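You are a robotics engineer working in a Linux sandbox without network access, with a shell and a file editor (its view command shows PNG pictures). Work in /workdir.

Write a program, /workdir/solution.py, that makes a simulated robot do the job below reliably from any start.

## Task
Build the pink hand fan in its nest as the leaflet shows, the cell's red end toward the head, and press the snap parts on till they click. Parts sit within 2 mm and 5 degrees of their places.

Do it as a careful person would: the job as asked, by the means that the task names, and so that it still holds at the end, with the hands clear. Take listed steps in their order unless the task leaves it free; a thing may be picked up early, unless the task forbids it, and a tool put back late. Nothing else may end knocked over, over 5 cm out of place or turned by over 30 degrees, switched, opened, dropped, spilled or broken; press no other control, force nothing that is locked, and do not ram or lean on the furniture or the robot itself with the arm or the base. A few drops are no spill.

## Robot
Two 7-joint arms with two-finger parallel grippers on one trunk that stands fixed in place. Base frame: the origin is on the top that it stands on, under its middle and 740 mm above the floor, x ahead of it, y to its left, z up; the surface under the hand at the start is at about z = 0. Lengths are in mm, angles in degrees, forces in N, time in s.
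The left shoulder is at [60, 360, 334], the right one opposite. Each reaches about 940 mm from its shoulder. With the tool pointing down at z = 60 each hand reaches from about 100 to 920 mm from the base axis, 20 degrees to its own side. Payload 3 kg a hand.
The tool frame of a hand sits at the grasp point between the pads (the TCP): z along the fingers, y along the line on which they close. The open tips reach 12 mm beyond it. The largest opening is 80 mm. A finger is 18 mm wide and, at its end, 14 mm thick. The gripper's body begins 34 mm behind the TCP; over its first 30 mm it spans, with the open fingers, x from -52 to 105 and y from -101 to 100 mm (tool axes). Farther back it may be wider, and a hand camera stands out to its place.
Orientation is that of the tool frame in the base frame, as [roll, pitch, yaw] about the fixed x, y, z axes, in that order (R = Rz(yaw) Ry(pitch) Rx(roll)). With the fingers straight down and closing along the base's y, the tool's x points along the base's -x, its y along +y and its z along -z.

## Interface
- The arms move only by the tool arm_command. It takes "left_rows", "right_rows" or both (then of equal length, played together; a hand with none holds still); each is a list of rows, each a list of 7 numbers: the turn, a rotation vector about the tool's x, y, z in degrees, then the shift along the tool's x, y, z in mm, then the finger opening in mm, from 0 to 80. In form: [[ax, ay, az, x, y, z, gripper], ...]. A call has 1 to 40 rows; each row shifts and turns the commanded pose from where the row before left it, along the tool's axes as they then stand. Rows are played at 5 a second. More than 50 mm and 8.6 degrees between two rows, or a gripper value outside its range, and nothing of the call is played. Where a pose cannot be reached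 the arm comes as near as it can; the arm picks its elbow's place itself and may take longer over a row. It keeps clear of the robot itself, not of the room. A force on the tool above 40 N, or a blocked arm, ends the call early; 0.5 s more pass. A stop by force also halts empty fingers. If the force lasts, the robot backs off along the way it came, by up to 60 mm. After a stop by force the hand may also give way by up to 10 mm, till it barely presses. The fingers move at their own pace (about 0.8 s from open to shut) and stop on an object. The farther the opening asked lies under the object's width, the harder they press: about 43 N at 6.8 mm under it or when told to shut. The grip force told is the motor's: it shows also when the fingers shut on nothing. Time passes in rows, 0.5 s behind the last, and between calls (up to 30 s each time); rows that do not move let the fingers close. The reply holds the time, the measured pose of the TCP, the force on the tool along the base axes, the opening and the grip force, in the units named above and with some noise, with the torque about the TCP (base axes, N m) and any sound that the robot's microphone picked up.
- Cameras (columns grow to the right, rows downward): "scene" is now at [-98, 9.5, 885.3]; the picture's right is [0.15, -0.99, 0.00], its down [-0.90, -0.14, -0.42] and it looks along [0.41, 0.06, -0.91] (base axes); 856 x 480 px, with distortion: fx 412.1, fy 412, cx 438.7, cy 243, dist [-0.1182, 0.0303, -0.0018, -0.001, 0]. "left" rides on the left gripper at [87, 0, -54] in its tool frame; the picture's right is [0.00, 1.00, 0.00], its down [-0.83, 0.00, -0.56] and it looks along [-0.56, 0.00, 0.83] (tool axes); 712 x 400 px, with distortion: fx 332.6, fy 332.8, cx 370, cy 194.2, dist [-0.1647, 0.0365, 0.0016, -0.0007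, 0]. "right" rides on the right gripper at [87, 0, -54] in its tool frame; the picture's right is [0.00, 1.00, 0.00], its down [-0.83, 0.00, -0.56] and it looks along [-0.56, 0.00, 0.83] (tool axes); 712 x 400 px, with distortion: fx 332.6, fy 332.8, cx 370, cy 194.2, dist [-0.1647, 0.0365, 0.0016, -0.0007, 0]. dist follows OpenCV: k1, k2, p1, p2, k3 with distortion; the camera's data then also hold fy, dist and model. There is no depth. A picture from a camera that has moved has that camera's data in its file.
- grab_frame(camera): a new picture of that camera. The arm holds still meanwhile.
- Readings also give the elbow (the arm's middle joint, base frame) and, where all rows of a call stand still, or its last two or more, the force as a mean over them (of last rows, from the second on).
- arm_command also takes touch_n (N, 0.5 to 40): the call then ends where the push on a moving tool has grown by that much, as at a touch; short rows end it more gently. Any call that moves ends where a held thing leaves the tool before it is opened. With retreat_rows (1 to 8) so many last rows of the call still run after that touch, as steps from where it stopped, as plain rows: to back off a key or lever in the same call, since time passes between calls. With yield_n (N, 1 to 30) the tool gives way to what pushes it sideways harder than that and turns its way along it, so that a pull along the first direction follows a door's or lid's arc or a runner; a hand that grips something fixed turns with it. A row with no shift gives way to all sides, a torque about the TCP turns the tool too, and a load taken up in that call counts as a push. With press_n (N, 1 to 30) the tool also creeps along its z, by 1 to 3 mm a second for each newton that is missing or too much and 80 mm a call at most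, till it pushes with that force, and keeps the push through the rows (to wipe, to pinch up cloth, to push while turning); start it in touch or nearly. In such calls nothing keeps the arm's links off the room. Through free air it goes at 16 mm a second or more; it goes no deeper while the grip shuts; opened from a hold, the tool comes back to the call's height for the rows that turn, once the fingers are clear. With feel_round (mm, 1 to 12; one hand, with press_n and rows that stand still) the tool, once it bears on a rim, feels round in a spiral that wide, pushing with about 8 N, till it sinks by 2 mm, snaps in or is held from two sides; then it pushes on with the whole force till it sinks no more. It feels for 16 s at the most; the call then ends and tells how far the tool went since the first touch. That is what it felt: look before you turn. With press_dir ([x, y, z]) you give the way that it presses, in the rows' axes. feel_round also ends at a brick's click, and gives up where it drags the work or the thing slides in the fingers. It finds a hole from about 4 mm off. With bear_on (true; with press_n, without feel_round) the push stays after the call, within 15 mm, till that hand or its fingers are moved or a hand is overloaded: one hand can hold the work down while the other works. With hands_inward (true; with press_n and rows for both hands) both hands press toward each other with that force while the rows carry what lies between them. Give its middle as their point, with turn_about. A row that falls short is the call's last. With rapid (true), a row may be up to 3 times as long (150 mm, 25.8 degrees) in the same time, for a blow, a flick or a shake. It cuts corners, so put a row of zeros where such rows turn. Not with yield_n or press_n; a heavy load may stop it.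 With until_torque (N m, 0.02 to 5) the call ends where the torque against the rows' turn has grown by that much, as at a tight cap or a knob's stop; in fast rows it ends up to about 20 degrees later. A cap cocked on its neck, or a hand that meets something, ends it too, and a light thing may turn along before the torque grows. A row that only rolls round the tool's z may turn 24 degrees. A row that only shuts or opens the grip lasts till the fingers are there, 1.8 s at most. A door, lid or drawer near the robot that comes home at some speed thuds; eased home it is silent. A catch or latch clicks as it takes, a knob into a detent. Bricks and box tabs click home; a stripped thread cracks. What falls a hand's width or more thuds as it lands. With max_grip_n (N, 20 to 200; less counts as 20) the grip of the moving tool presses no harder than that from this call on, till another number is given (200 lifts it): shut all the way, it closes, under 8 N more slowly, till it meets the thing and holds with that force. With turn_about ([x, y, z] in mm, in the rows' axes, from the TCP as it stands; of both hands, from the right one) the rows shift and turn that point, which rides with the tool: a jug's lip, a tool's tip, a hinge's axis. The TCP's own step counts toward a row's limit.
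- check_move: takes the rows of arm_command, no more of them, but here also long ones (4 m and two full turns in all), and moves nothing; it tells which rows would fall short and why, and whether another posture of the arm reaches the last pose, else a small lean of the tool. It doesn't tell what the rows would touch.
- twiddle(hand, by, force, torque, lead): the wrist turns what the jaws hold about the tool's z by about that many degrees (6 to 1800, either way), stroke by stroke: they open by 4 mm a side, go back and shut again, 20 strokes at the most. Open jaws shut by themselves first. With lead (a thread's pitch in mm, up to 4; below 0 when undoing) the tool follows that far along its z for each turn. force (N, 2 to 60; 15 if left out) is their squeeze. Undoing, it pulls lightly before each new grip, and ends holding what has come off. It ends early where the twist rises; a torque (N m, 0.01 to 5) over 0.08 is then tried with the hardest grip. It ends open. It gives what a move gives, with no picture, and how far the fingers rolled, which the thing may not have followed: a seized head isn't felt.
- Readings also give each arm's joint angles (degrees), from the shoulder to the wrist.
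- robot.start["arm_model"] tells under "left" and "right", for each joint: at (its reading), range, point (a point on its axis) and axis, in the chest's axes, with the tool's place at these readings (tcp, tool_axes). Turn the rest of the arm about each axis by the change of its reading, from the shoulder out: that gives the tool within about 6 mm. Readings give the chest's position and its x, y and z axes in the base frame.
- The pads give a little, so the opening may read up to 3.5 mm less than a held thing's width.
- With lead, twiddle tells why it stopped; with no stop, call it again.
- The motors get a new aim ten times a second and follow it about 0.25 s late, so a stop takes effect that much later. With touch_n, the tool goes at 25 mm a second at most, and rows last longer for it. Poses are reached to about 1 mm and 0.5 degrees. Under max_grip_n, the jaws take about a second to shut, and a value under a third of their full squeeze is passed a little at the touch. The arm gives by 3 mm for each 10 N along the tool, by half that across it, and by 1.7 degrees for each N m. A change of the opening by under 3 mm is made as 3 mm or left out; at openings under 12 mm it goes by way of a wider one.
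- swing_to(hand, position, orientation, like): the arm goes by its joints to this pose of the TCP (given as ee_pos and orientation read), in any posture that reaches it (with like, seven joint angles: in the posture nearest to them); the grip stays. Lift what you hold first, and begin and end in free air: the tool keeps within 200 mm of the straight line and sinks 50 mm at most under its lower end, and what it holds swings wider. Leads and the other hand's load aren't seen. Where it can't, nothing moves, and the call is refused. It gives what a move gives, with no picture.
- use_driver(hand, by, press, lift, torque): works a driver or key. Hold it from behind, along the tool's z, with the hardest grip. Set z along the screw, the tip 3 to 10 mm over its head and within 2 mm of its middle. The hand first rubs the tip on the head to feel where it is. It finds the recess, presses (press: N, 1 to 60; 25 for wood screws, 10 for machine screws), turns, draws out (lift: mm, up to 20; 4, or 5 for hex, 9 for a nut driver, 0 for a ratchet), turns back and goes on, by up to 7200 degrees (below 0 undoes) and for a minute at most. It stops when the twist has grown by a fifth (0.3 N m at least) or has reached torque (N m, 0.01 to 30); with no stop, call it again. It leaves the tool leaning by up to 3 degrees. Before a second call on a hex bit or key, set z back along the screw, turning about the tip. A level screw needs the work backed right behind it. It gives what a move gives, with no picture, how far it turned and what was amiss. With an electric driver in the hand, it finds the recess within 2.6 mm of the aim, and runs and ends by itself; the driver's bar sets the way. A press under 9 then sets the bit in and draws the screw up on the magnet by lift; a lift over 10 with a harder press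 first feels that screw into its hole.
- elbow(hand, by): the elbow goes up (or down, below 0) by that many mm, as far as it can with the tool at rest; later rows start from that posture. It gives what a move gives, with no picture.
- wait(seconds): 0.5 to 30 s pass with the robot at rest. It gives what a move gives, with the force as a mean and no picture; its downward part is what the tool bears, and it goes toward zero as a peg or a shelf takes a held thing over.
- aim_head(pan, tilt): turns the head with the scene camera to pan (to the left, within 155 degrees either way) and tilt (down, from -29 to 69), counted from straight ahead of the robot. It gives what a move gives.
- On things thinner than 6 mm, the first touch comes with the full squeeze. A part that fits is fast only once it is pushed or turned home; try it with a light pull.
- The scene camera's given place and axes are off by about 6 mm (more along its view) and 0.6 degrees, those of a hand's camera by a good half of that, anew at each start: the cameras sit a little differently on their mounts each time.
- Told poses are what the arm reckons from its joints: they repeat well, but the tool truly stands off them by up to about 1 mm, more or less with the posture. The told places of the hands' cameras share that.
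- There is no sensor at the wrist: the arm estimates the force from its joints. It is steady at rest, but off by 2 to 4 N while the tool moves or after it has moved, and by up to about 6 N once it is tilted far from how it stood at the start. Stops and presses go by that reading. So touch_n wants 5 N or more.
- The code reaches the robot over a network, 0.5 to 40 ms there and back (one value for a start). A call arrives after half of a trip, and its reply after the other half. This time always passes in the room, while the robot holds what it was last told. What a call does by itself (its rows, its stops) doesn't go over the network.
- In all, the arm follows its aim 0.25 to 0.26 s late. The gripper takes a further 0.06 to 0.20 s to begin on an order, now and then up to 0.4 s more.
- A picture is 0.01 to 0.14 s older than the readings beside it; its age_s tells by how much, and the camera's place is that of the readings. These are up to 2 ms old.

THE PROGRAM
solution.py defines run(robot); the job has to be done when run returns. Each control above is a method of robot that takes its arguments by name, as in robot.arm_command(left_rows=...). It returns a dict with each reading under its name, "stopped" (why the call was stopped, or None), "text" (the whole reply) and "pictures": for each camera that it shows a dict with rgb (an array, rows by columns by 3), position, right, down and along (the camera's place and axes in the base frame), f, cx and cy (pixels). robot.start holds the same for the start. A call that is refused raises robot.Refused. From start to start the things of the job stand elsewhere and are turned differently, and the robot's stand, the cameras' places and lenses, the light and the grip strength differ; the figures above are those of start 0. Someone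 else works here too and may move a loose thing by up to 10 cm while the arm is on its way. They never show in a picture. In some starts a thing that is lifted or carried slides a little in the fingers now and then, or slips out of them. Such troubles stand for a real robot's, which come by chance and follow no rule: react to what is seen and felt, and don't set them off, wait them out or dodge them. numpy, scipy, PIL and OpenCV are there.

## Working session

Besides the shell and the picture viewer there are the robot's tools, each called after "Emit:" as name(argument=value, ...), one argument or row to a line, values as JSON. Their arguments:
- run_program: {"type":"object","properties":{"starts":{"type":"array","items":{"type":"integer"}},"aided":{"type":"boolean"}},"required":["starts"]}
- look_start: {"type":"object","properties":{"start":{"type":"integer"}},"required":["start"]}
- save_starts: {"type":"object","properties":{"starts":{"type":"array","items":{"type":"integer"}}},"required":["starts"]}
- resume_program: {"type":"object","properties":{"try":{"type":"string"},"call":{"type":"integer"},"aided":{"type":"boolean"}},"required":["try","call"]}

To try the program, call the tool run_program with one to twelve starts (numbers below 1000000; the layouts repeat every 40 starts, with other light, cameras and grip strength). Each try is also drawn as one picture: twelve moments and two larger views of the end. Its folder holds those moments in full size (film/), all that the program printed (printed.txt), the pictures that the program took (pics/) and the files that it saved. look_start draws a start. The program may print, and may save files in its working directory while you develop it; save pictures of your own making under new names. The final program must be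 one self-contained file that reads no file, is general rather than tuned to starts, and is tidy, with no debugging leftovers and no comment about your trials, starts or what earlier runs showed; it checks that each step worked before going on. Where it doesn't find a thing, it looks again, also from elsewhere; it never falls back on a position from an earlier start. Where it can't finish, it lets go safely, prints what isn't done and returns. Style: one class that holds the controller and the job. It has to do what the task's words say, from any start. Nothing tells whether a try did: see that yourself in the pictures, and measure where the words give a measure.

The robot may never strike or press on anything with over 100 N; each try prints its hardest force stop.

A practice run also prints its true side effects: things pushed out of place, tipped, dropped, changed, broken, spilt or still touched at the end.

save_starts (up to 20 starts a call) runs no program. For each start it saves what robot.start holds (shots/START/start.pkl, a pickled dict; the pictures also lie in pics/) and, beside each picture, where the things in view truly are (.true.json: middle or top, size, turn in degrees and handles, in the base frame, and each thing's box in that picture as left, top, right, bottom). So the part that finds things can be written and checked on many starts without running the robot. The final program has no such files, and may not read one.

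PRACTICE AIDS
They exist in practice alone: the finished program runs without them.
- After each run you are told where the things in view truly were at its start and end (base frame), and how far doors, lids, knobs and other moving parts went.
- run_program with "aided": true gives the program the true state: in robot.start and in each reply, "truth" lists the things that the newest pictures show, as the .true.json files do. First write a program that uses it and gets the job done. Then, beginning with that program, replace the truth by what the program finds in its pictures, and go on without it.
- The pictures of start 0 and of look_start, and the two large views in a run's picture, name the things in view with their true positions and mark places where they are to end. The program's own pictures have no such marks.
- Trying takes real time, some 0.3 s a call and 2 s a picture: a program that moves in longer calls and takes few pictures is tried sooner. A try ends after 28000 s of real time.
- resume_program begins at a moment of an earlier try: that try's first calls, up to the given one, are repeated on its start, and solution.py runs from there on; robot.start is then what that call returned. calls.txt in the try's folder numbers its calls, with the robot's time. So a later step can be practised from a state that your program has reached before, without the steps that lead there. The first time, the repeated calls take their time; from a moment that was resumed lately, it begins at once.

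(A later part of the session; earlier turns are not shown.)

Emit:
run_program(
  starts=[37],
  aided=true,
)

```text
start 37: the program ran to its end; ended at 228 s after 183 calls; force stops 0; side effects: none; picture: runs/007_start37/film.png
truly, at the start (base frame, mm): fan back shell middle [379.0, 201.0, 10.0], turned -98.0 degrees; small fan motor middle [382.0, -161.0, 13.0], turned -162.0 degrees; switch board middle [382.0, -359.0, 10.0], turned -110.0 degrees; motor clamp ring middle [174.0, -332.0, 5.0], turned 118.0 degrees; six-bladed rotor middle [558.0, -292.0, 7.0], turned -104.0 degrees; front guard middle [503.0, 417.0, 16.0], turned 38.0 degrees; guard badge middle [463.0, -190.0, 5.0], turned 81.0 degrees; rechargeable cell middle [358.0, -249.0, 9.0], turned -9.0 degrees; handle shell middle [207.0, 297.0, 9.0], turned -177.0 degrees; push button middle [436.0, -102.0, 5.0], turned -142.0 degrees; hand fan leaflet middle [620.0, 24.0, 133.0], turned -90.0 degrees; unfinished fan middle [381.0, -463.0, 34.0], turned -93.0 degrees; unfinished fan middle [466.0, -548.0, 34.0], turned -87.0 degrees; cell rest middle [288.0, -135.0, 9.0], turned -90.0 degrees; unfinished fan middle [291.0, -549.0, 34.0], turned -85.0 degrees; unfinished fan middle [466.0, -628.0, 34.0], turned -92.0 degrees
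truly, at the end (base frame, mm): fan back shell middle [379.0, 201.0, 10.0], turned -98.0 degrees; small fan motor middle [382.0, -161.0, 13.0], turned -163.0 degrees; switch board middle [404.0, -326.0, 10.0], turned -84.0 degrees; motor clamp ring middle [174.0, -332.0, 5.0], turned 118.0 degrees; six-bladed rotor middle [558.0, -292.0, 7.0], turned -104.0 degrees; front guard middle [503.0, 417.0, 16.0], turned 38.0 degrees; guard badge middle [463.0, -190.0, 5.0], turned 81.0 degrees; rechargeable cell middle [358.0, -249.0, 9.0], turned -9.0 degrees; handle shell middle [207.0, 297.0, 9.0], turned -177.0 degrees; push button middle [436.0, -102.0, 5.0], turned -142.0 degrees; cell rest middle [288.0, -135.0, 9.0], turned -90.0 degrees; hand fan leaflet middle [626.0, 63.0, 133.0], turned -89.0 degrees; unfinished fan middle [381.0, -463.0, 34.0], turned -93.0 degrees; unfinished fan middle [466.0, -548.0, 34.0], turned -87.0 degrees; unfinished fan middle [291.0, -549.0, 34.0], turned -85.0 degrees; unfinished fan middle [466.0, -628.0, 34.0], turned -92.0 degrees
.  -0.  14. -64.] dq [ 1. -0. -0.  0.  0. -0. -0.] None dt 2.8
swing left [438. 151.  47.] err [ 0.4  0.4 -0.2] q [ 36.  25.   1. 133. -36.  51. -23.] dq [-0. -0.  0. -0. -0. -0.  0.] None dt 1.7
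swing left [428. 180.  59.] err [-0.1 -0.5  0.1] q [  26.   14.   -0.  153.    0.   13. -104.] dq [-1.  0.  0. -0. -0.  0.  0.] None dt 2.7
swing left [370. 204.  68.] err [ 0.   0.5 -0. ] q [ 26.   6.   1. 165.  -0.   9.  27.] dq [ 5. -0. -4.  0.  2. -0. -2.] None dt 3.9
swing left [359. 187.  59.] err [0.1 0.2 0.1] q [ 30.   8.  -0. 165.   0.   8. -60.] dq [-2.  0.  2. -0. -0.  0.  0.] None dt 2.8
swing left [359. 162.  47.] err [ 0.1 -0.5 -0.2] q [ 41.  18.   1. 145. -35.  47. -17.] dq [-1.  0.  1. -0. -0.  0. -0.] None dt 1.8
swing left [345. 195.  59.] err [0.1 0.3 0.1] q [  30.    6.   -0.  167.    0.    6. -120.] dq [-4.  0.  3.  0. -2.  0.  2.] None dt 3.2
swing left [321. 211.  68.] err [ 0.1  0.1 -0.3] q [  13.   19.   22.  142.  160.  -21. -127.] dq [-5.  1.  6.  1. -6. -0.  6.] None dt 4.4
swing left [310. 194.  59.] err [ 0.1 -0.  -0.2] q [  14.   21.   27.  143.  152.  -20. -204.] dq [-4.  1.  5.  1. -6. -1.  6.] None dt 2.6
swing left [310. 169.  47.] err [-0.2  0.6 -0.4] q [ 43.  14.   2. 152. -34.  45. -13.] dq [ 1. -0. -1.  0.  0. -0. -0.] None dt 5.4
swing left [295. 202.  59.] err [-0.2  0.  -0.2] q [  48.   19.  -19.  145. -160.  -18.   40.] dq [ 4.  0. -6.  1.  6. -0. -8.] None dt 3.7
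swing left [517. 417.  78.] err [ 0.2 -0.4  0.2] q [ -7.  15.   0. 145.  -0.  20.  -7.] dq [-1.  0.  1.  0. -1. -0.  1.] None dt 4.5
swing left [503. 403.  78.] err [-0.3 -0.2  0.1] q [ -7.  14.   1. 147.  -1.  19. -95.] dq [-2. -0.  2.  0. -1. -0.  1.] None dt 2.9
swing left [503. 376.  67.] err [ 0.1  0.3 -0.3] q [  4.  19.   2. 140. -58.  42. -33.] dq [ 0.  0. -0.  0. -0.  0.  0.] None dt 2.2
swing left [500. 420.  84.] err [-0.4  0.1 -0.1] q [  -3.   13.   -1.  148.   53.   15. -100.] dq [-0. -0.  0. -0. -0.  0.  0.] None dt 3.4
swing left [303.  35. 146.] err [-0.5  0.1 -0.2] q [ 50.  -3.   3. 155.   0.  28.  53.] dq [-12.  -0.  12.   0.   2.  -0.  -2.] None dt 4.4
swing left [345.  60. 121.] err [ 0.5 -0.2 -0.3] q [ 38.   2.   8. 154.  -1.  24. -43.] dq [-4.  0.  4. -0. -0.  0.  0.] None dt 3.0
swing left [345.  -6. 137.] err [-0.2 -0.4  0.2] q [ 57.  19.   1. 122. -19.  69. -20.] dq [-2.  0.  2. -0. -0.  0.  0.] None dt 1.8
swing left [363.  53. 121.] err [-0.   0.4 -0.3] q [ 48.   5.  -3. 151.   1.  25. -90.] dq [-2.  0.  2. -0.  0.  0. -0.] None dt 2.4
```

```bash
cd /workdir/runs/007_start37; grep -n -E "REFUSED|no ik" printed.txt | cut -c1-150; python3 -c "
import pickle,cv2,numpy as np
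S=pickle.load(open('shots.pkl','rb'))
print([(i,s['tag']) for i,s in enumerate(S)])
last={}
for i,s in enumerate(S):
    for t in s['truth']:
        if t['name'] in ('switch board','hand fan leaflet') and last.get(t['name'])!=t['centre']:
            last[t['name']]=t['centre']; print(i,s['time'],t['name'],t['centre'])
ims=[cv2.rotate(s['pic']['rgb'],cv2.ROTATE_180)[...,::-1] for s in S]
def c(i,w=150): return cv2.resize(cv2.convertScaleAbs(ims[i][205-w//2:205+w//2,342-w//2:342+w//2],alpha=1.5),(400,400),interpolation=cv2.INTER_CUBIC)
I=[i for i,s in enumerate(S)]
g=lambda n:[i for i,s in enumerate(S) if s['tag']==n]
r=[[c(i,w) for i in (g(n)*4)[:4]] for n,w in (('small fan motor',100),('six-bladed rotor',250),('switch board',240),('guard',300))]
cv2.imwrite('/workdir/pics/b.png',np.vstack([np.hstack(x) for x in r]))
"
```

```text
[(0, 'nest'), (1, 'nest'), (2, 'nest'), (3, 'nest'), (4, 'nest'), (5, 'nest'), (6, 'nest'), (7, 'nest'), (8, 'nest'), (9, 'nest'), (10, 'nest'), (11, 'nest'), (12, 'nest'), (13, 'push button'), (14, 'push button'), (15, 'push button'), (16, 'push button'), (17, 'small fan motor'), (18, 'small fan motor'), (19, 'small fan motor'), (20, 'small fan motor'), (21, 'guard badge'), (22, 'guard badge'), (23, 'guard badge'), (24, 'guard badge'), (25, 'six-bladed rotor'), (26, 'six-bladed rotor'), (27, 'six-bladed rotor'), (28, 'six-bladed rotor'), (29, 'rechargeable cell'), (30, 'rechargeable cell'), (31, 'rechargeable cell'), (32, 'rechargeable cell'), (33, 'switch board'), (34, 'switch board'), (35, 'switch board'), (36, 'switch board'), (37, 'cell rest'), (38, 'cell rest'), (39, 'cell rest'), (40, 'back'), (41, 'back'), (42, 'back'), (43, 'back'), (44, 'back'), (45, 'back'), (46, 'back'), (47, 'back'), (48, 'back'), (49, 'back'), (50, 'back'), (51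, 'back'), (52, 'guard'), (53, 'guard'), (54, 'guard'), (55, 'guard'), (56, 'nest'), (57, 'nest'), (58, 'nest'), (59, 'nest')]
0 6.3 switch board [382.0, -359.0, 10.0]
0 6.3 hand fan leaflet [620.0, 24.0, 133.0]
27 92.1 hand fan leaflet [626.0, 63.0, 133.0]
35 125.5 switch board [404.0, -326.0, 10.0]
```

View /workdir/pics/b.png

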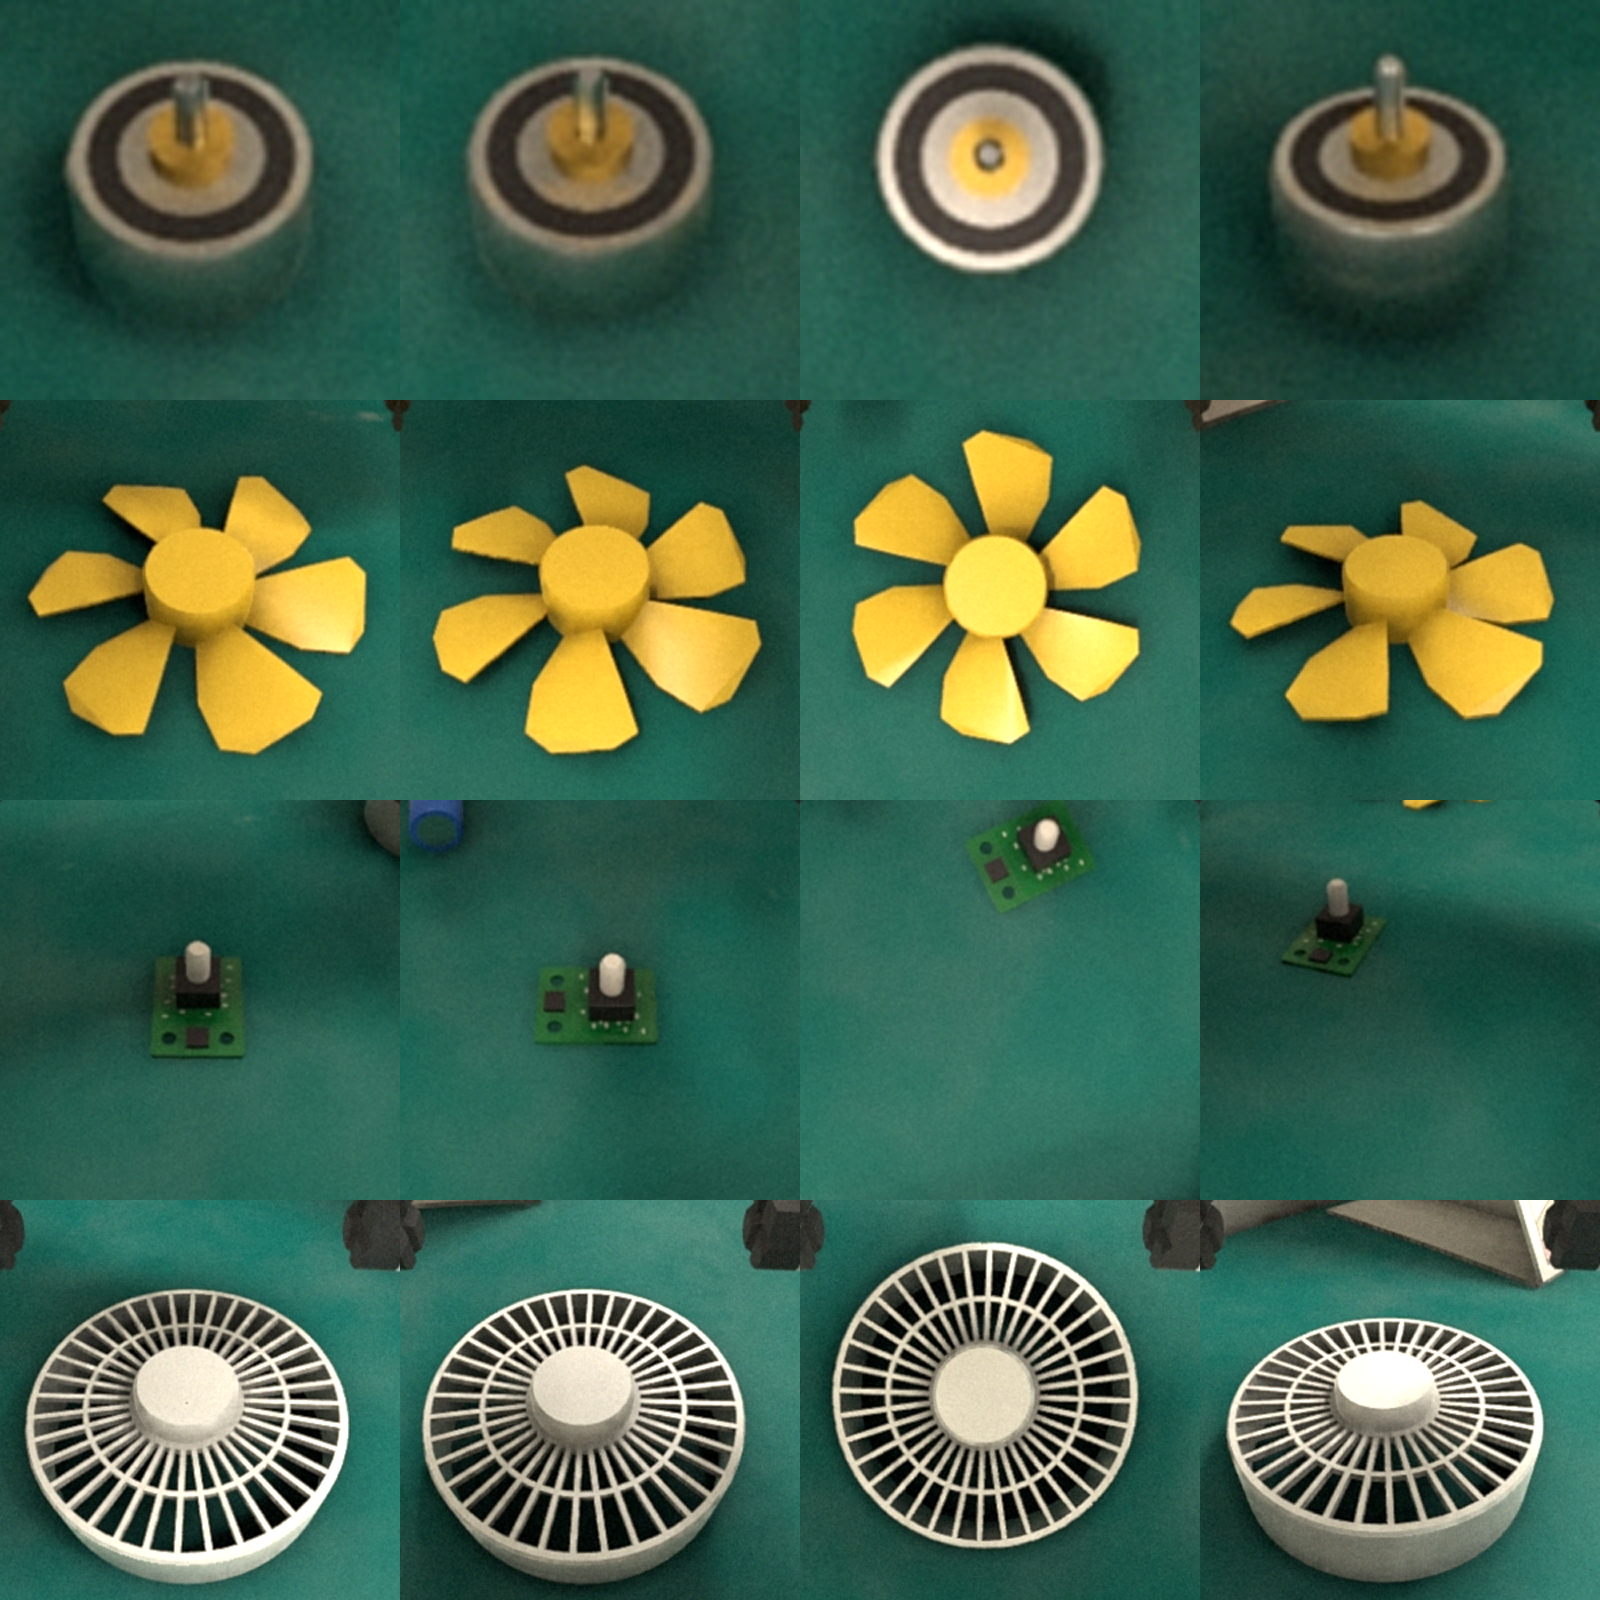

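```bash
cd /workdir && cat > dev/vt.py <<'EOF'
import numpy as np, cv2, pickle
from scipy.spatial.transform import Rotation as Rot
np.set_printoptions(suppress=True,linewidth=200,precision=2)
def camof(pic,fix=None):
    R=np.array([pic['right'],pic['down'],pic['along']],float); U,_,V=np.linalg.svd(R); R=U@V
    p=np.array(pic['position'],float)
    if fix is not None:
        p=p+R.T@fix[:3]; R=Rot.from_rotvec(fix[3:],degrees=True).as_matrix().T@R
    return dict(R=R,p=p,f=np.array([pic['f'],pic['fy']]),c=np.array([pic['cx'],pic['cy']]),k=np.array(pic['dist']),rgb=pic['rgb'])
def proj(c,P):
    v=(np.asarray(P,float)-c['p'])@c['R'].T; x,y=v[...,0]/v[...,2],v[...,1]/v[...,2]; r=x*x+y*y; k=c['k']
    g=1+k[0]*r+k[1]*r*r
    return np.stack([x*g+2*k[2]*x*y+k[3]*(r+2*x*x),y*g+k[2]*(r+2*y*y)+2*k[3]*x*y],-1)*c['f']+c['c']
def ray(c,uv):
    K=np.array([[c['f'][0],0,c['c'][0]],[0,c['f'][1],c['c'][1]],[0,0,1]])
    n=cv2.undistortPointsIter(np.array(uv,float).reshape(-1,1,2),K,c['k'],None,None,(3,30,1e-8))[:,0]
    return np.c_[n,np.ones(len(n))]@c['R']
def onplane(c,uv,z):
    d=ray(c,uv); return c['p']+d*((z-c['p'][2])/d[:,2:])
def ortho(c,o,yaw,xr,yr,z,s=5,gain=1.5,grid=10):
    """picture right = local +x, up = local +y"""
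    X,Y=np.meshgrid(np.arange(xr[0],xr[1],1/s),np.arange(yr[1],yr[0],-1/s)); a=np.radians(yaw)
    P=np.stack([o[0]+X*np.cos(a)-Y*np.sin(a),o[1]+X*np.sin(a)+Y*np.cos(a),0*X+z],-1)
    uv=proj(c,P).astype('f4'); im=cv2.convertScaleAbs(cv2.remap(c['rgb'],uv[...,0],uv[...,1],cv2.INTER_CUBIC)[...,::-1].copy(),alpha=gain)
    if grid:
        for x in range(int(np.ceil(xr[0]/grid))*grid,int(xr[1]),grid):
            for y in range(int(np.ceil(yr[0]/grid))*grid,int(yr[1]),grid):
                cv2.circle(im,(int(round((x-xr[0])*s)),int(round((yr[1]-y)*s))),1,(255,255,0),-1)
            cv2.putText(im,str(x),(int((x-xr[0])*s)-8,12),0,.35,(0,255,255))
        for y in range(int(np.ceil(yr[0]/grid))*grid,int(yr[1]),grid): cv2.putText(im,str(y),(0,int((yr[1]-y)*s)+3),0,.35,(0,255,255))
    return im
EOF
cat > dev/t3.py <<'EOF'
import sys; sys.path.insert(0,'dev')
from vt import *
S=pickle.load(open('runs/007_start37/shots.pkl','rb'))
a=ortho(camof(S[4]['pic']),[357,35],0,(-140,140),(-70,70),10,5)
b=ortho(camof(S[46]['pic']),[379,201],-8,(-140,140),(-55,55),8,5)
cv2.imwrite('pics/b.png',np.vstack([a,b]))
ims=[cv2.rotate(s['pic']['rgb'],cv2.ROTATE_180)[...,::-1] for s in S]
def c(i,x,y,w=300,h=200): return cv2.resize(cv2.convertScaleAbs(ims[i][y-h//2:y+h//2,x-w//2:x+w//2],alpha=1.5),(810,540),interpolation=cv2.INTER_CUBIC)
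cv2.imwrite('pics/a.png',np.vstack([np.hstack([c(45,370,205),c(49,330,205)]),np.hstack([c(47,342,205),c(41,342,215,360,240)])]))
EOF
python3 dev/t3.py
```

```text
(no output)
```

View /workdir/pics/b.png

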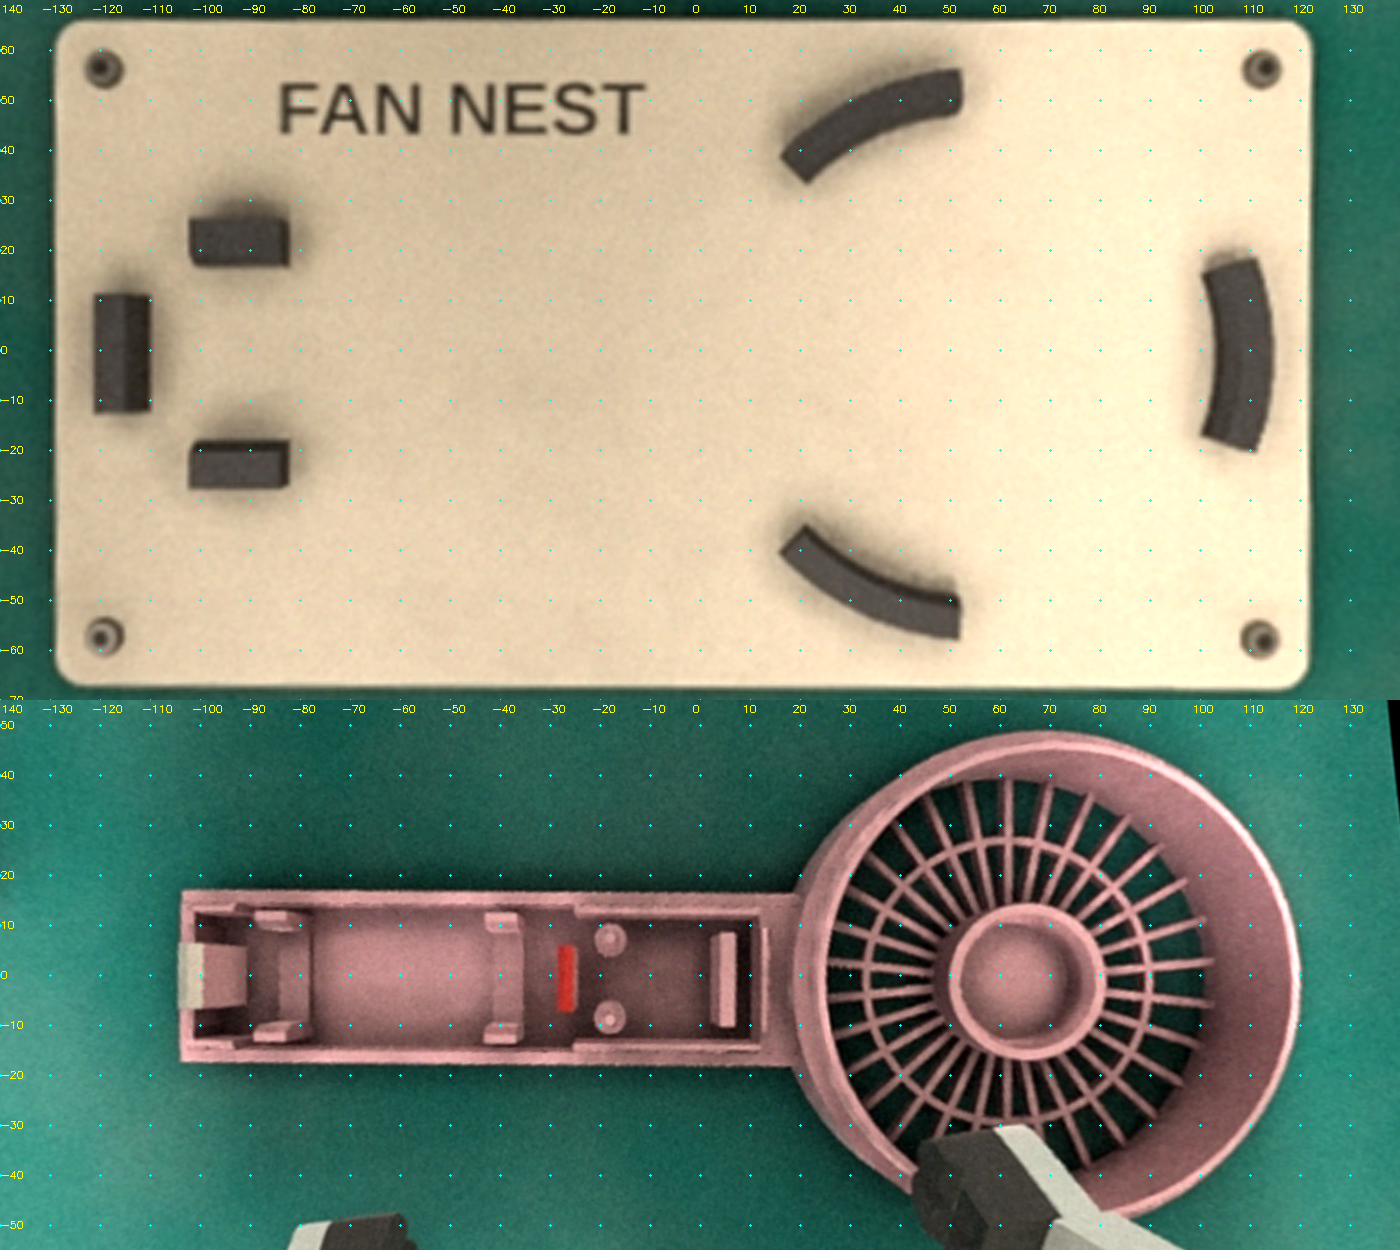

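View /workdir/pics/a.png

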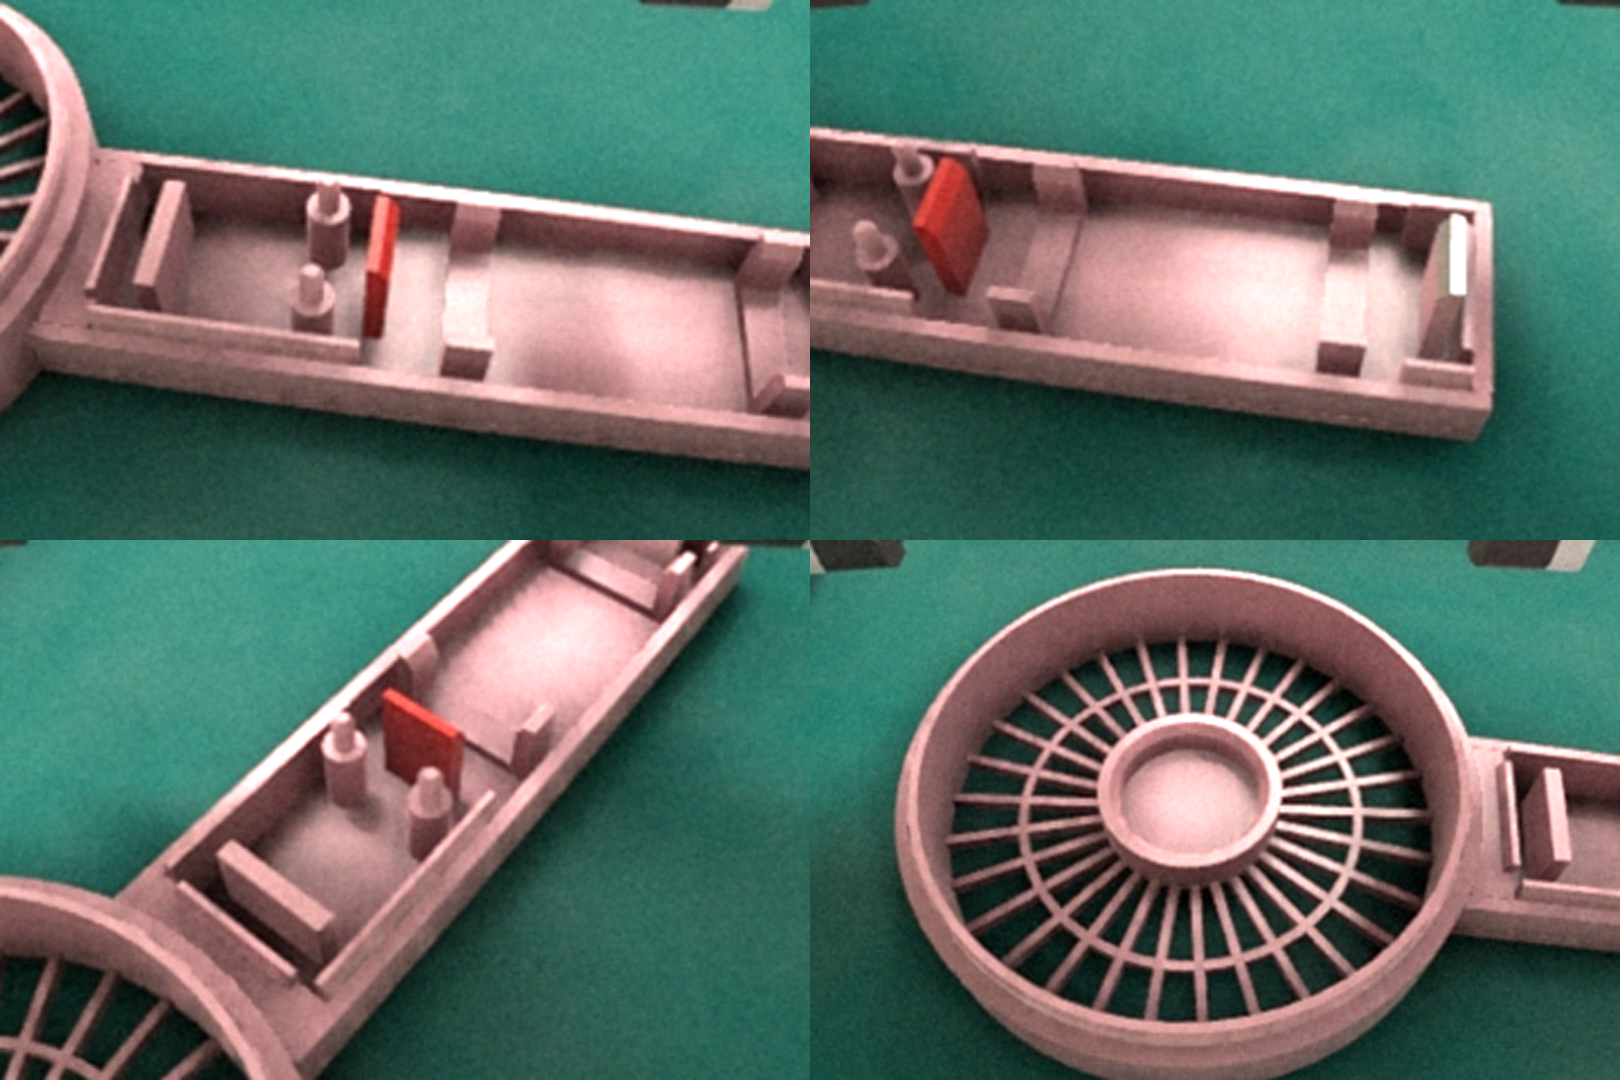

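```bash
cd /workdir
cat > dev/edge.py <<'EOF'
from vt import *
from scipy.spatial import ConvexHull
from scipy.ndimage import map_coordinates, gaussian_filter1d
from scipy.optimize import least_squares
TINT=dict(pink=(1,-1,0),light=(.4,.3,.3),dark=(-.3,-.4,-.3),yellow=(.6,.4,-1),blue=(-.3,-.7,1),red=(1,-.7,-.3),green=(0,1,-1.2),black=(.5,-1,0),pale=(1,0,0))
def circle(r,x=0,y=0,n=48,a0=0,a1=None):
    a=np.radians(np.arange(n)*360/n if a1 is None else np.linspace(a0,a1,n)); return np.c_[x+r*np.cos(a),y+r*np.sin(a)]
def rect(x0,x1,y0,y1): return np.array([[x0,y0],[x1,y0],[x1,y1],[x0,y1]],float)
def prism(o,z0,z1,tint,ns=None,crease=False,axes=np.eye(3),at=(0,0,0),nv=2,bottom=True):
    o=np.asarray(o,float); d=np.roll(o,-1,0)-o; L=np.linalg.norm(d,axis=1); t=np.c_[d/L[:,None],0*L]; n=np.c_[t[:,1],-t[:,0],0*L]; up=np.array([0,0,1.])
    ns=np.ones(len(o),int) if ns is None else np.resize(ns,len(o)); E=[]
    for i in range(len(o)):
        for k in range(ns[i]):
            p=o[i]+d[i]*(k+.5)/ns[i]
            E.append([[*p,z1],t[i],n[i],up,[crease,0,0]])
            if bottom: E.append([[*p,z0],t[i],n[i],-up,[0,0,0]])
        for k in range(nv): E.append([[*o[i],z0+(z1-z0)*(k+.5)/nv],up,n[i],n[i-1],[0,0,0]])
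    E=np.array(E,float); cr=E[:,4,0]>0; E=E[:,:4]@np.asarray(axes); E[:,0]+=at
    V=np.r_[np.c_[o,0*L+z0],np.c_[o,0*L+max(z1,z0+.01)]]@np.asarray(axes)+at
    return dict(E=E,crease=cr,V=V,tint=tint)
def hits(V,c,D):
    H=ConvexHull(V).equations; den=D@H[:,:3].T; t=-(H[:,:3]@c+H[:,3])/np.where(abs(den)<1e-9,1e-9,den)
    a=np.where(den<0,t,0).max(1); b=np.where(den>=0,t,1e9).min(1); return np.where(a<b,a,np.inf)
def select(model,c,blockers=()):
    out=[]
    for s in model:
        if s['tint'] is None: out.append((np.zeros(len(s['E']),bool),)*3); continue
        P,T,A,B=s['E'].transpose(1,0,2); v=c-P; fa,fb=(A*v).sum(1)>0,(B*v).sum(1)>0
        cr=s['crease']&fa&fb; keep=(fa!=fb)|cr
        m=np.cross(v,T); m/=np.linalg.norm(m,axis=1)[:,None]; m*=np.sign((m*np.where(cr[:,None],A,A+B)).sum(1))[:,None]
        for o in model:
            if o is not s:
                for off in (.8,-.8):
                    h=hits(o['V'],c,P+off*m-c); keep&=~((h<.995)|((h<np.inf)&(o['tint']==s['tint'])&~cr&(off>0)))
        for V in blockers: keep&=hits(V,c,P-c)>1
        out.append((keep,m,cr))
    return out
def measure(cam,model,R,p,reach,blockers=()):
    """returns index info and image targets"""
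    c=R.T@(cam['p']-p); sel=select(model,c,[(V-p)@R for V in blockers]); img=cam['rgb'].astype('f4'); res=[]
    for j,(s,(keep,m,cr)) in enumerate(zip(model,sel)):
        if not keep.any(): continue
        i=np.flatnonzero(keep); P=s['E'][i,0]@R.T+p; u=proj(cam,P); t=proj(cam,P+.1*s['E'][i,1]@R.T)-u; t/=np.linalg.norm(t,axis=1)[:,None]
        n=np.c_[t[:,1],-t[:,0]]; n*=np.sign(((proj(cam,P+.1*m[i]@R.T)-u)*n).sum(1))[:,None]
        v=(P-cam['p'])@cam['R'].T
        ins=(u>4).all(1)&(u<np.array(img.shape[1::-1])-5).all(1)&(v[:,2]>.45*np.linalg.norm(v,axis=1))
        k=np.arange(-reach-2,reach+2.01,.5); g=u[:,None,None]+n[:,None,None]*k[None,:,None,None]+t[:,None,None]*np.array([-1.5,0,1.5])[None,None,:,None]
        col=cv2.remap(img,g[...,0].reshape(len(u),-1).astype('f4'),g[...,1].reshape(len(u),-1).astype('f4'),cv2.INTER_LINEAR,borderMode=cv2.BORDER_REPLICATE).reshape(len(u),len(k),3,3).mean(2)
        w=np.where(cr[i][:,None],TINT['light'],TINT[s['tint']]); f=-gaussian_filter1d((col*w[:,None]).sum(2),1.6,order=1,axis=1)*2
        b=np.argmax((f*np.exp(-.5*(k/reach)**2))[:,3:-3],1)+3; r=np.arange(len(u))
        for _ in range(2): b=np.clip(b+np.argmax(np.c_[f[r,b-1],f[r,b],f[r,b+1]],1)-1,2,len(k)-3)
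        l,cc,rr=f[r,b-1],f[r,b],f[r,b+1]; off=k[b]+.25*np.clip((l-rr)/np.minimum(l-2*cc+rr,-1e-6),-1,1)
        ok=ins&(cc>1.5)
        res.append((j,i[ok],(u+n*off[:,None])[ok],n[ok],np.clip(cc[ok]/6,0,1)))
    return res
def resid(cam,model,R,p,meas):
    return np.concatenate([((proj(cam,model[j]['E'][i,0]@R.T+p)-u)*n).sum(1)*w for j,i,u,n,w in meas]+[np.zeros(0)])
def fingers(s,pad=1.5):
    h=s['cam']; R=Rot.from_euler('xyz',s[h+'_orientation'],degrees=True).as_matrix(); p=np.array(s[h+'_ee_pos']); w=s[h+'_grip_width']/2; out=[]
    for g in (1,-1):
        V=[[x*(a+pad),g*(w+y),z] for x in (1,-1) for a,y,z in ((9,-4-pad,12+pad),(9,15+pad,12+pad),(9,-4-pad,-12),(13,42,-40),(13,8,-40))]
        out.append(np.array(V)@R.T+p)
    return out
def rzm(a): return Rot.from_euler('z',a,degrees=True).as_matrix()
def draw(cam,model,R,p,meas,sc=2):
    im=cv2.resize(cv2.convertScaleAbs(cam['rgb'][...,::-1].copy(),alpha=1.4),None,fx=sc,fy=sc,interpolation=cv2.INTER_CUBIC); U=[]
    for j,i,u,n,w in meas:
        q=proj(cam,model[j]['E'][i,0]@R.T+p); U.append(q)
        for a,b in zip(q,u):
            a=tuple(((a+.5)*sc-.5).round().astype(int)); b=tuple(((b+.5)*sc-.5).round().astype(int))
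            cv2.line(im,a,b,(0,0,255),1); cv2.circle(im,a,1,(255,255,0),-1)
    U=(np.concatenate(U)*sc); c=(U.max(0)+U.min(0))/2; r=int((U.max(0)-U.min(0)).max()/2+8*sc)
    return cv2.rotate(cv2.getRectSubPix(im,(2*r,2*r),tuple(map(float,c))),cv2.ROTATE_180)
def bundle(shots,build,par,free,pose,fixes,fit_fix=False,per_view=0.,reaches=(10,6,4,3,2.5,2.5),tilt=False,out='pics/b.png',show=(0,1,2,3),size=500,freez=False,sc=3):
    """pose: x,y,z,yaw"""
    hs=sorted({s['cam'] for s in shots}); x=np.r_[[par[k] for k in free],pose,np.concatenate([fixes[h] for h in hs]),np.zeros(3*len(shots))]; nf=len(free)
    act=np.r_[np.ones(nf),1,1,freez,1,np.full(6*len(hs),fit_fix),np.full(3*len(shots),per_view>0)].astype(bool); x0=x.copy()
    cache={}
    def un(x):
        key=tuple(x[:nf])
        if key not in cache: cache.clear(); cache[key]=build({**par,**dict(zip(free,x))})
        fx={h:x[nf+4+6*i:nf+10+6*i] for i,h in enumerate(hs)}
        return cache[key],rzm(x[nf+3]),x[nf:nf+3],fx,x[nf+4+6*len(hs):].reshape(-1,3)
    for reach in reaches:
        m,R,p,fx,dv=un(x); M=[measure(camof(s['pic'],fx[s['cam']]),m,R,p+d,reach,fingers(s)) for s,d in zip(shots,dv)]
        def F(y):
            z=x.copy(); z[act]=y; m,R,p,fx,dv=un(z)
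            return np.r_[np.concatenate([resid(camof(s['pic'],fx[s['cam']]),m,R,p+d,me) for s,d,me in zip(shots,dv,M)]),dv.ravel()*(.4/max(per_view,1e-3)),(z-x0)[:nf+4]*.05]
        y=x[act].copy()
        for it in range(2):
            r=F(y); J=np.array([(F(y+e*1e-3)-r)/1e-3 for e in np.eye(len(y))]).T
            for k in range(6):
                rr=r if k==0 else r+J@dy; w=1/np.sqrt(1+(rr/(reach/6))**2); w[-(3*len(shots)+nf+4):]=1
                dy=-np.linalg.lstsq(J*w[:,None],r*w,rcond=1e-9)[0]
            y+=dy
        x[act]=y
    m,R,p,fx,dv=un(x); r=F(y)
    print('par',{k:round(float(v),2) for k,v in zip(free,x)},'\npose',x[nf:nf+4],'fix',fx,'med',round(np.median(abs(r)),3),'n',len(r))
    if per_view: print('dv',' '.join(str(d) for d in dv))
    if out: cv2.imwrite(out,np.hstack([cv2.resize(draw(camof(shots[i]['pic'],fx[shots[i]['cam']]),m,R,p+dv[i],M[i],sc),(size,size),interpolation=cv2.INTER_AREA) for i in show]))
    return {**par,**dict(zip(free,x))},x[nf:nf+4],fx
EOF
cat > dev/f_nest.py <<'EOF'
import sys; sys.path.insert(0,'dev')
from edge import *
S=pickle.load(open('runs/007_start37/shots.pkl','rb'))
def nest(p):
    z=p['z']; h=z+p['h']
    m=[prism(rect(p['x0'],p['x1'],-p['w'],p['w']),0,z,'pale',[40,20],nv=0,bottom=False),
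       prism(rect(p['e0'],p['e1'],-p['ew'],p['ew']),z,h,'dark',[2,6],nv=0)]
    for g in (1,-1): m.append(prism(rect(p['s0'],p['s1'],*sorted((g*p['sy0'],g*p['sy1']))),z,h,'dark',[6,2],nv=0))
    for a in (0,p['a'],-p['a']): m.append(prism(np.r_[circle(p['r1'],n=9,a0=a-p['da'],a1=a+p['da']),circle(p['r0'],n=9,a0=a+p['da'],a1=a-p['da'])],z,h,'dark',nv=0))
    for x in (p['bx0'],p['bx1']):
        for g in (1,-1): m.append(prism(circle(p['br'],x,g*p['by'],12),z,z+p['bh'],'dark',nv=0))
    return m
par=dict(z=10,h=7,x0=-183,x1=68,w=66.5,e0=-171,e1=-165,ew=11.5,s0=-154,s1=-136,sy0=18,sy1=25,a=115,da=19,r0=49,r1=56,bx0=-173,bx1=58,by=57,br=3.7,bh=1)
if __name__=='__main__':
    sh=[s for s in S if s['tag']=='nest']
    fx={'left':np.zeros(6),'right':np.zeros(6)}
    par,pose,fx=bundle(sh,nest,par,[],[411,34,0,0],fx,True,0,(12,8,5),out=None)
    par,pose,fx=bundle(sh,nest,par,[k for k in par if k!='z'],pose,fx,True,0.4,(5,4,3,2.5),show=(2,8,10),size=600,freez=True)
    pickle.dump((par,pose,fx),open('dev/nest37.pkl','wb'))
EOF
time python3 dev/f_nest.py
```

```text
par {} 
pose [410.95  30.02   0.     0.12] fix {'left': array([-5.15, -0.16,  3.69,  0.32,  0.15, -0.26]), 'right': array([-0.51, -3.3 , -0.6 ,  0.19,  0.18, -0.17])} med 0.733 n 3605
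par {'h': 6.82, 'x0': -188.07, 'x1': 68.12, 'w': 68.15, 'e0': -176.89, 'e1': -168.6, 'ew': 11.95, 's0': -157.85, 's1': -139.94, 'sy0': 17.69, 'sy1': 27.02, 'a': 114.97, 'da': 19.97, 'r0': 48.71, 'r1': 56.98, 'bx0': -177.88, 'bx1': 57.97, 'by': 57.93, 'br': 3.99, 'bh': 0.64} 
pose [413.17  29.69  -0.93  -0.1 ] fix {'left': array([-4.15, -1.1 ,  0.25,  0.23, -0.1 , -0.04]), 'right': array([-1.03, -3.42, -3.83,  0.27,  0.28,  0.02])} med 0.092 n 3645
dv [-0.51 -0.12  0.11] [-0.08 -0.05 -0.14] [ 0.01  0.01 -0.01] [-0.05  0.47  0.02] [-0.   -0.05  0.02] [-0.22  0.05 -0.03] [-0.29 -0.06  0.  ] [-0.19  0.19  0.  ] [-0.2   0.42  0.05] [-0.17  0.36  0.16] [-0.19 -0.34  0.09] [-0.25  0.11 -0.15] [-0.11  0.14 -0.27] [ 0.65 -1.26 -0.06] [ 0.41 -0.29 -0.16] [0.48 0.2  0.22] [0.73 0.2  0.14]
real	0m12.560s
user	0m14.368s
sys	0m0.285s
```

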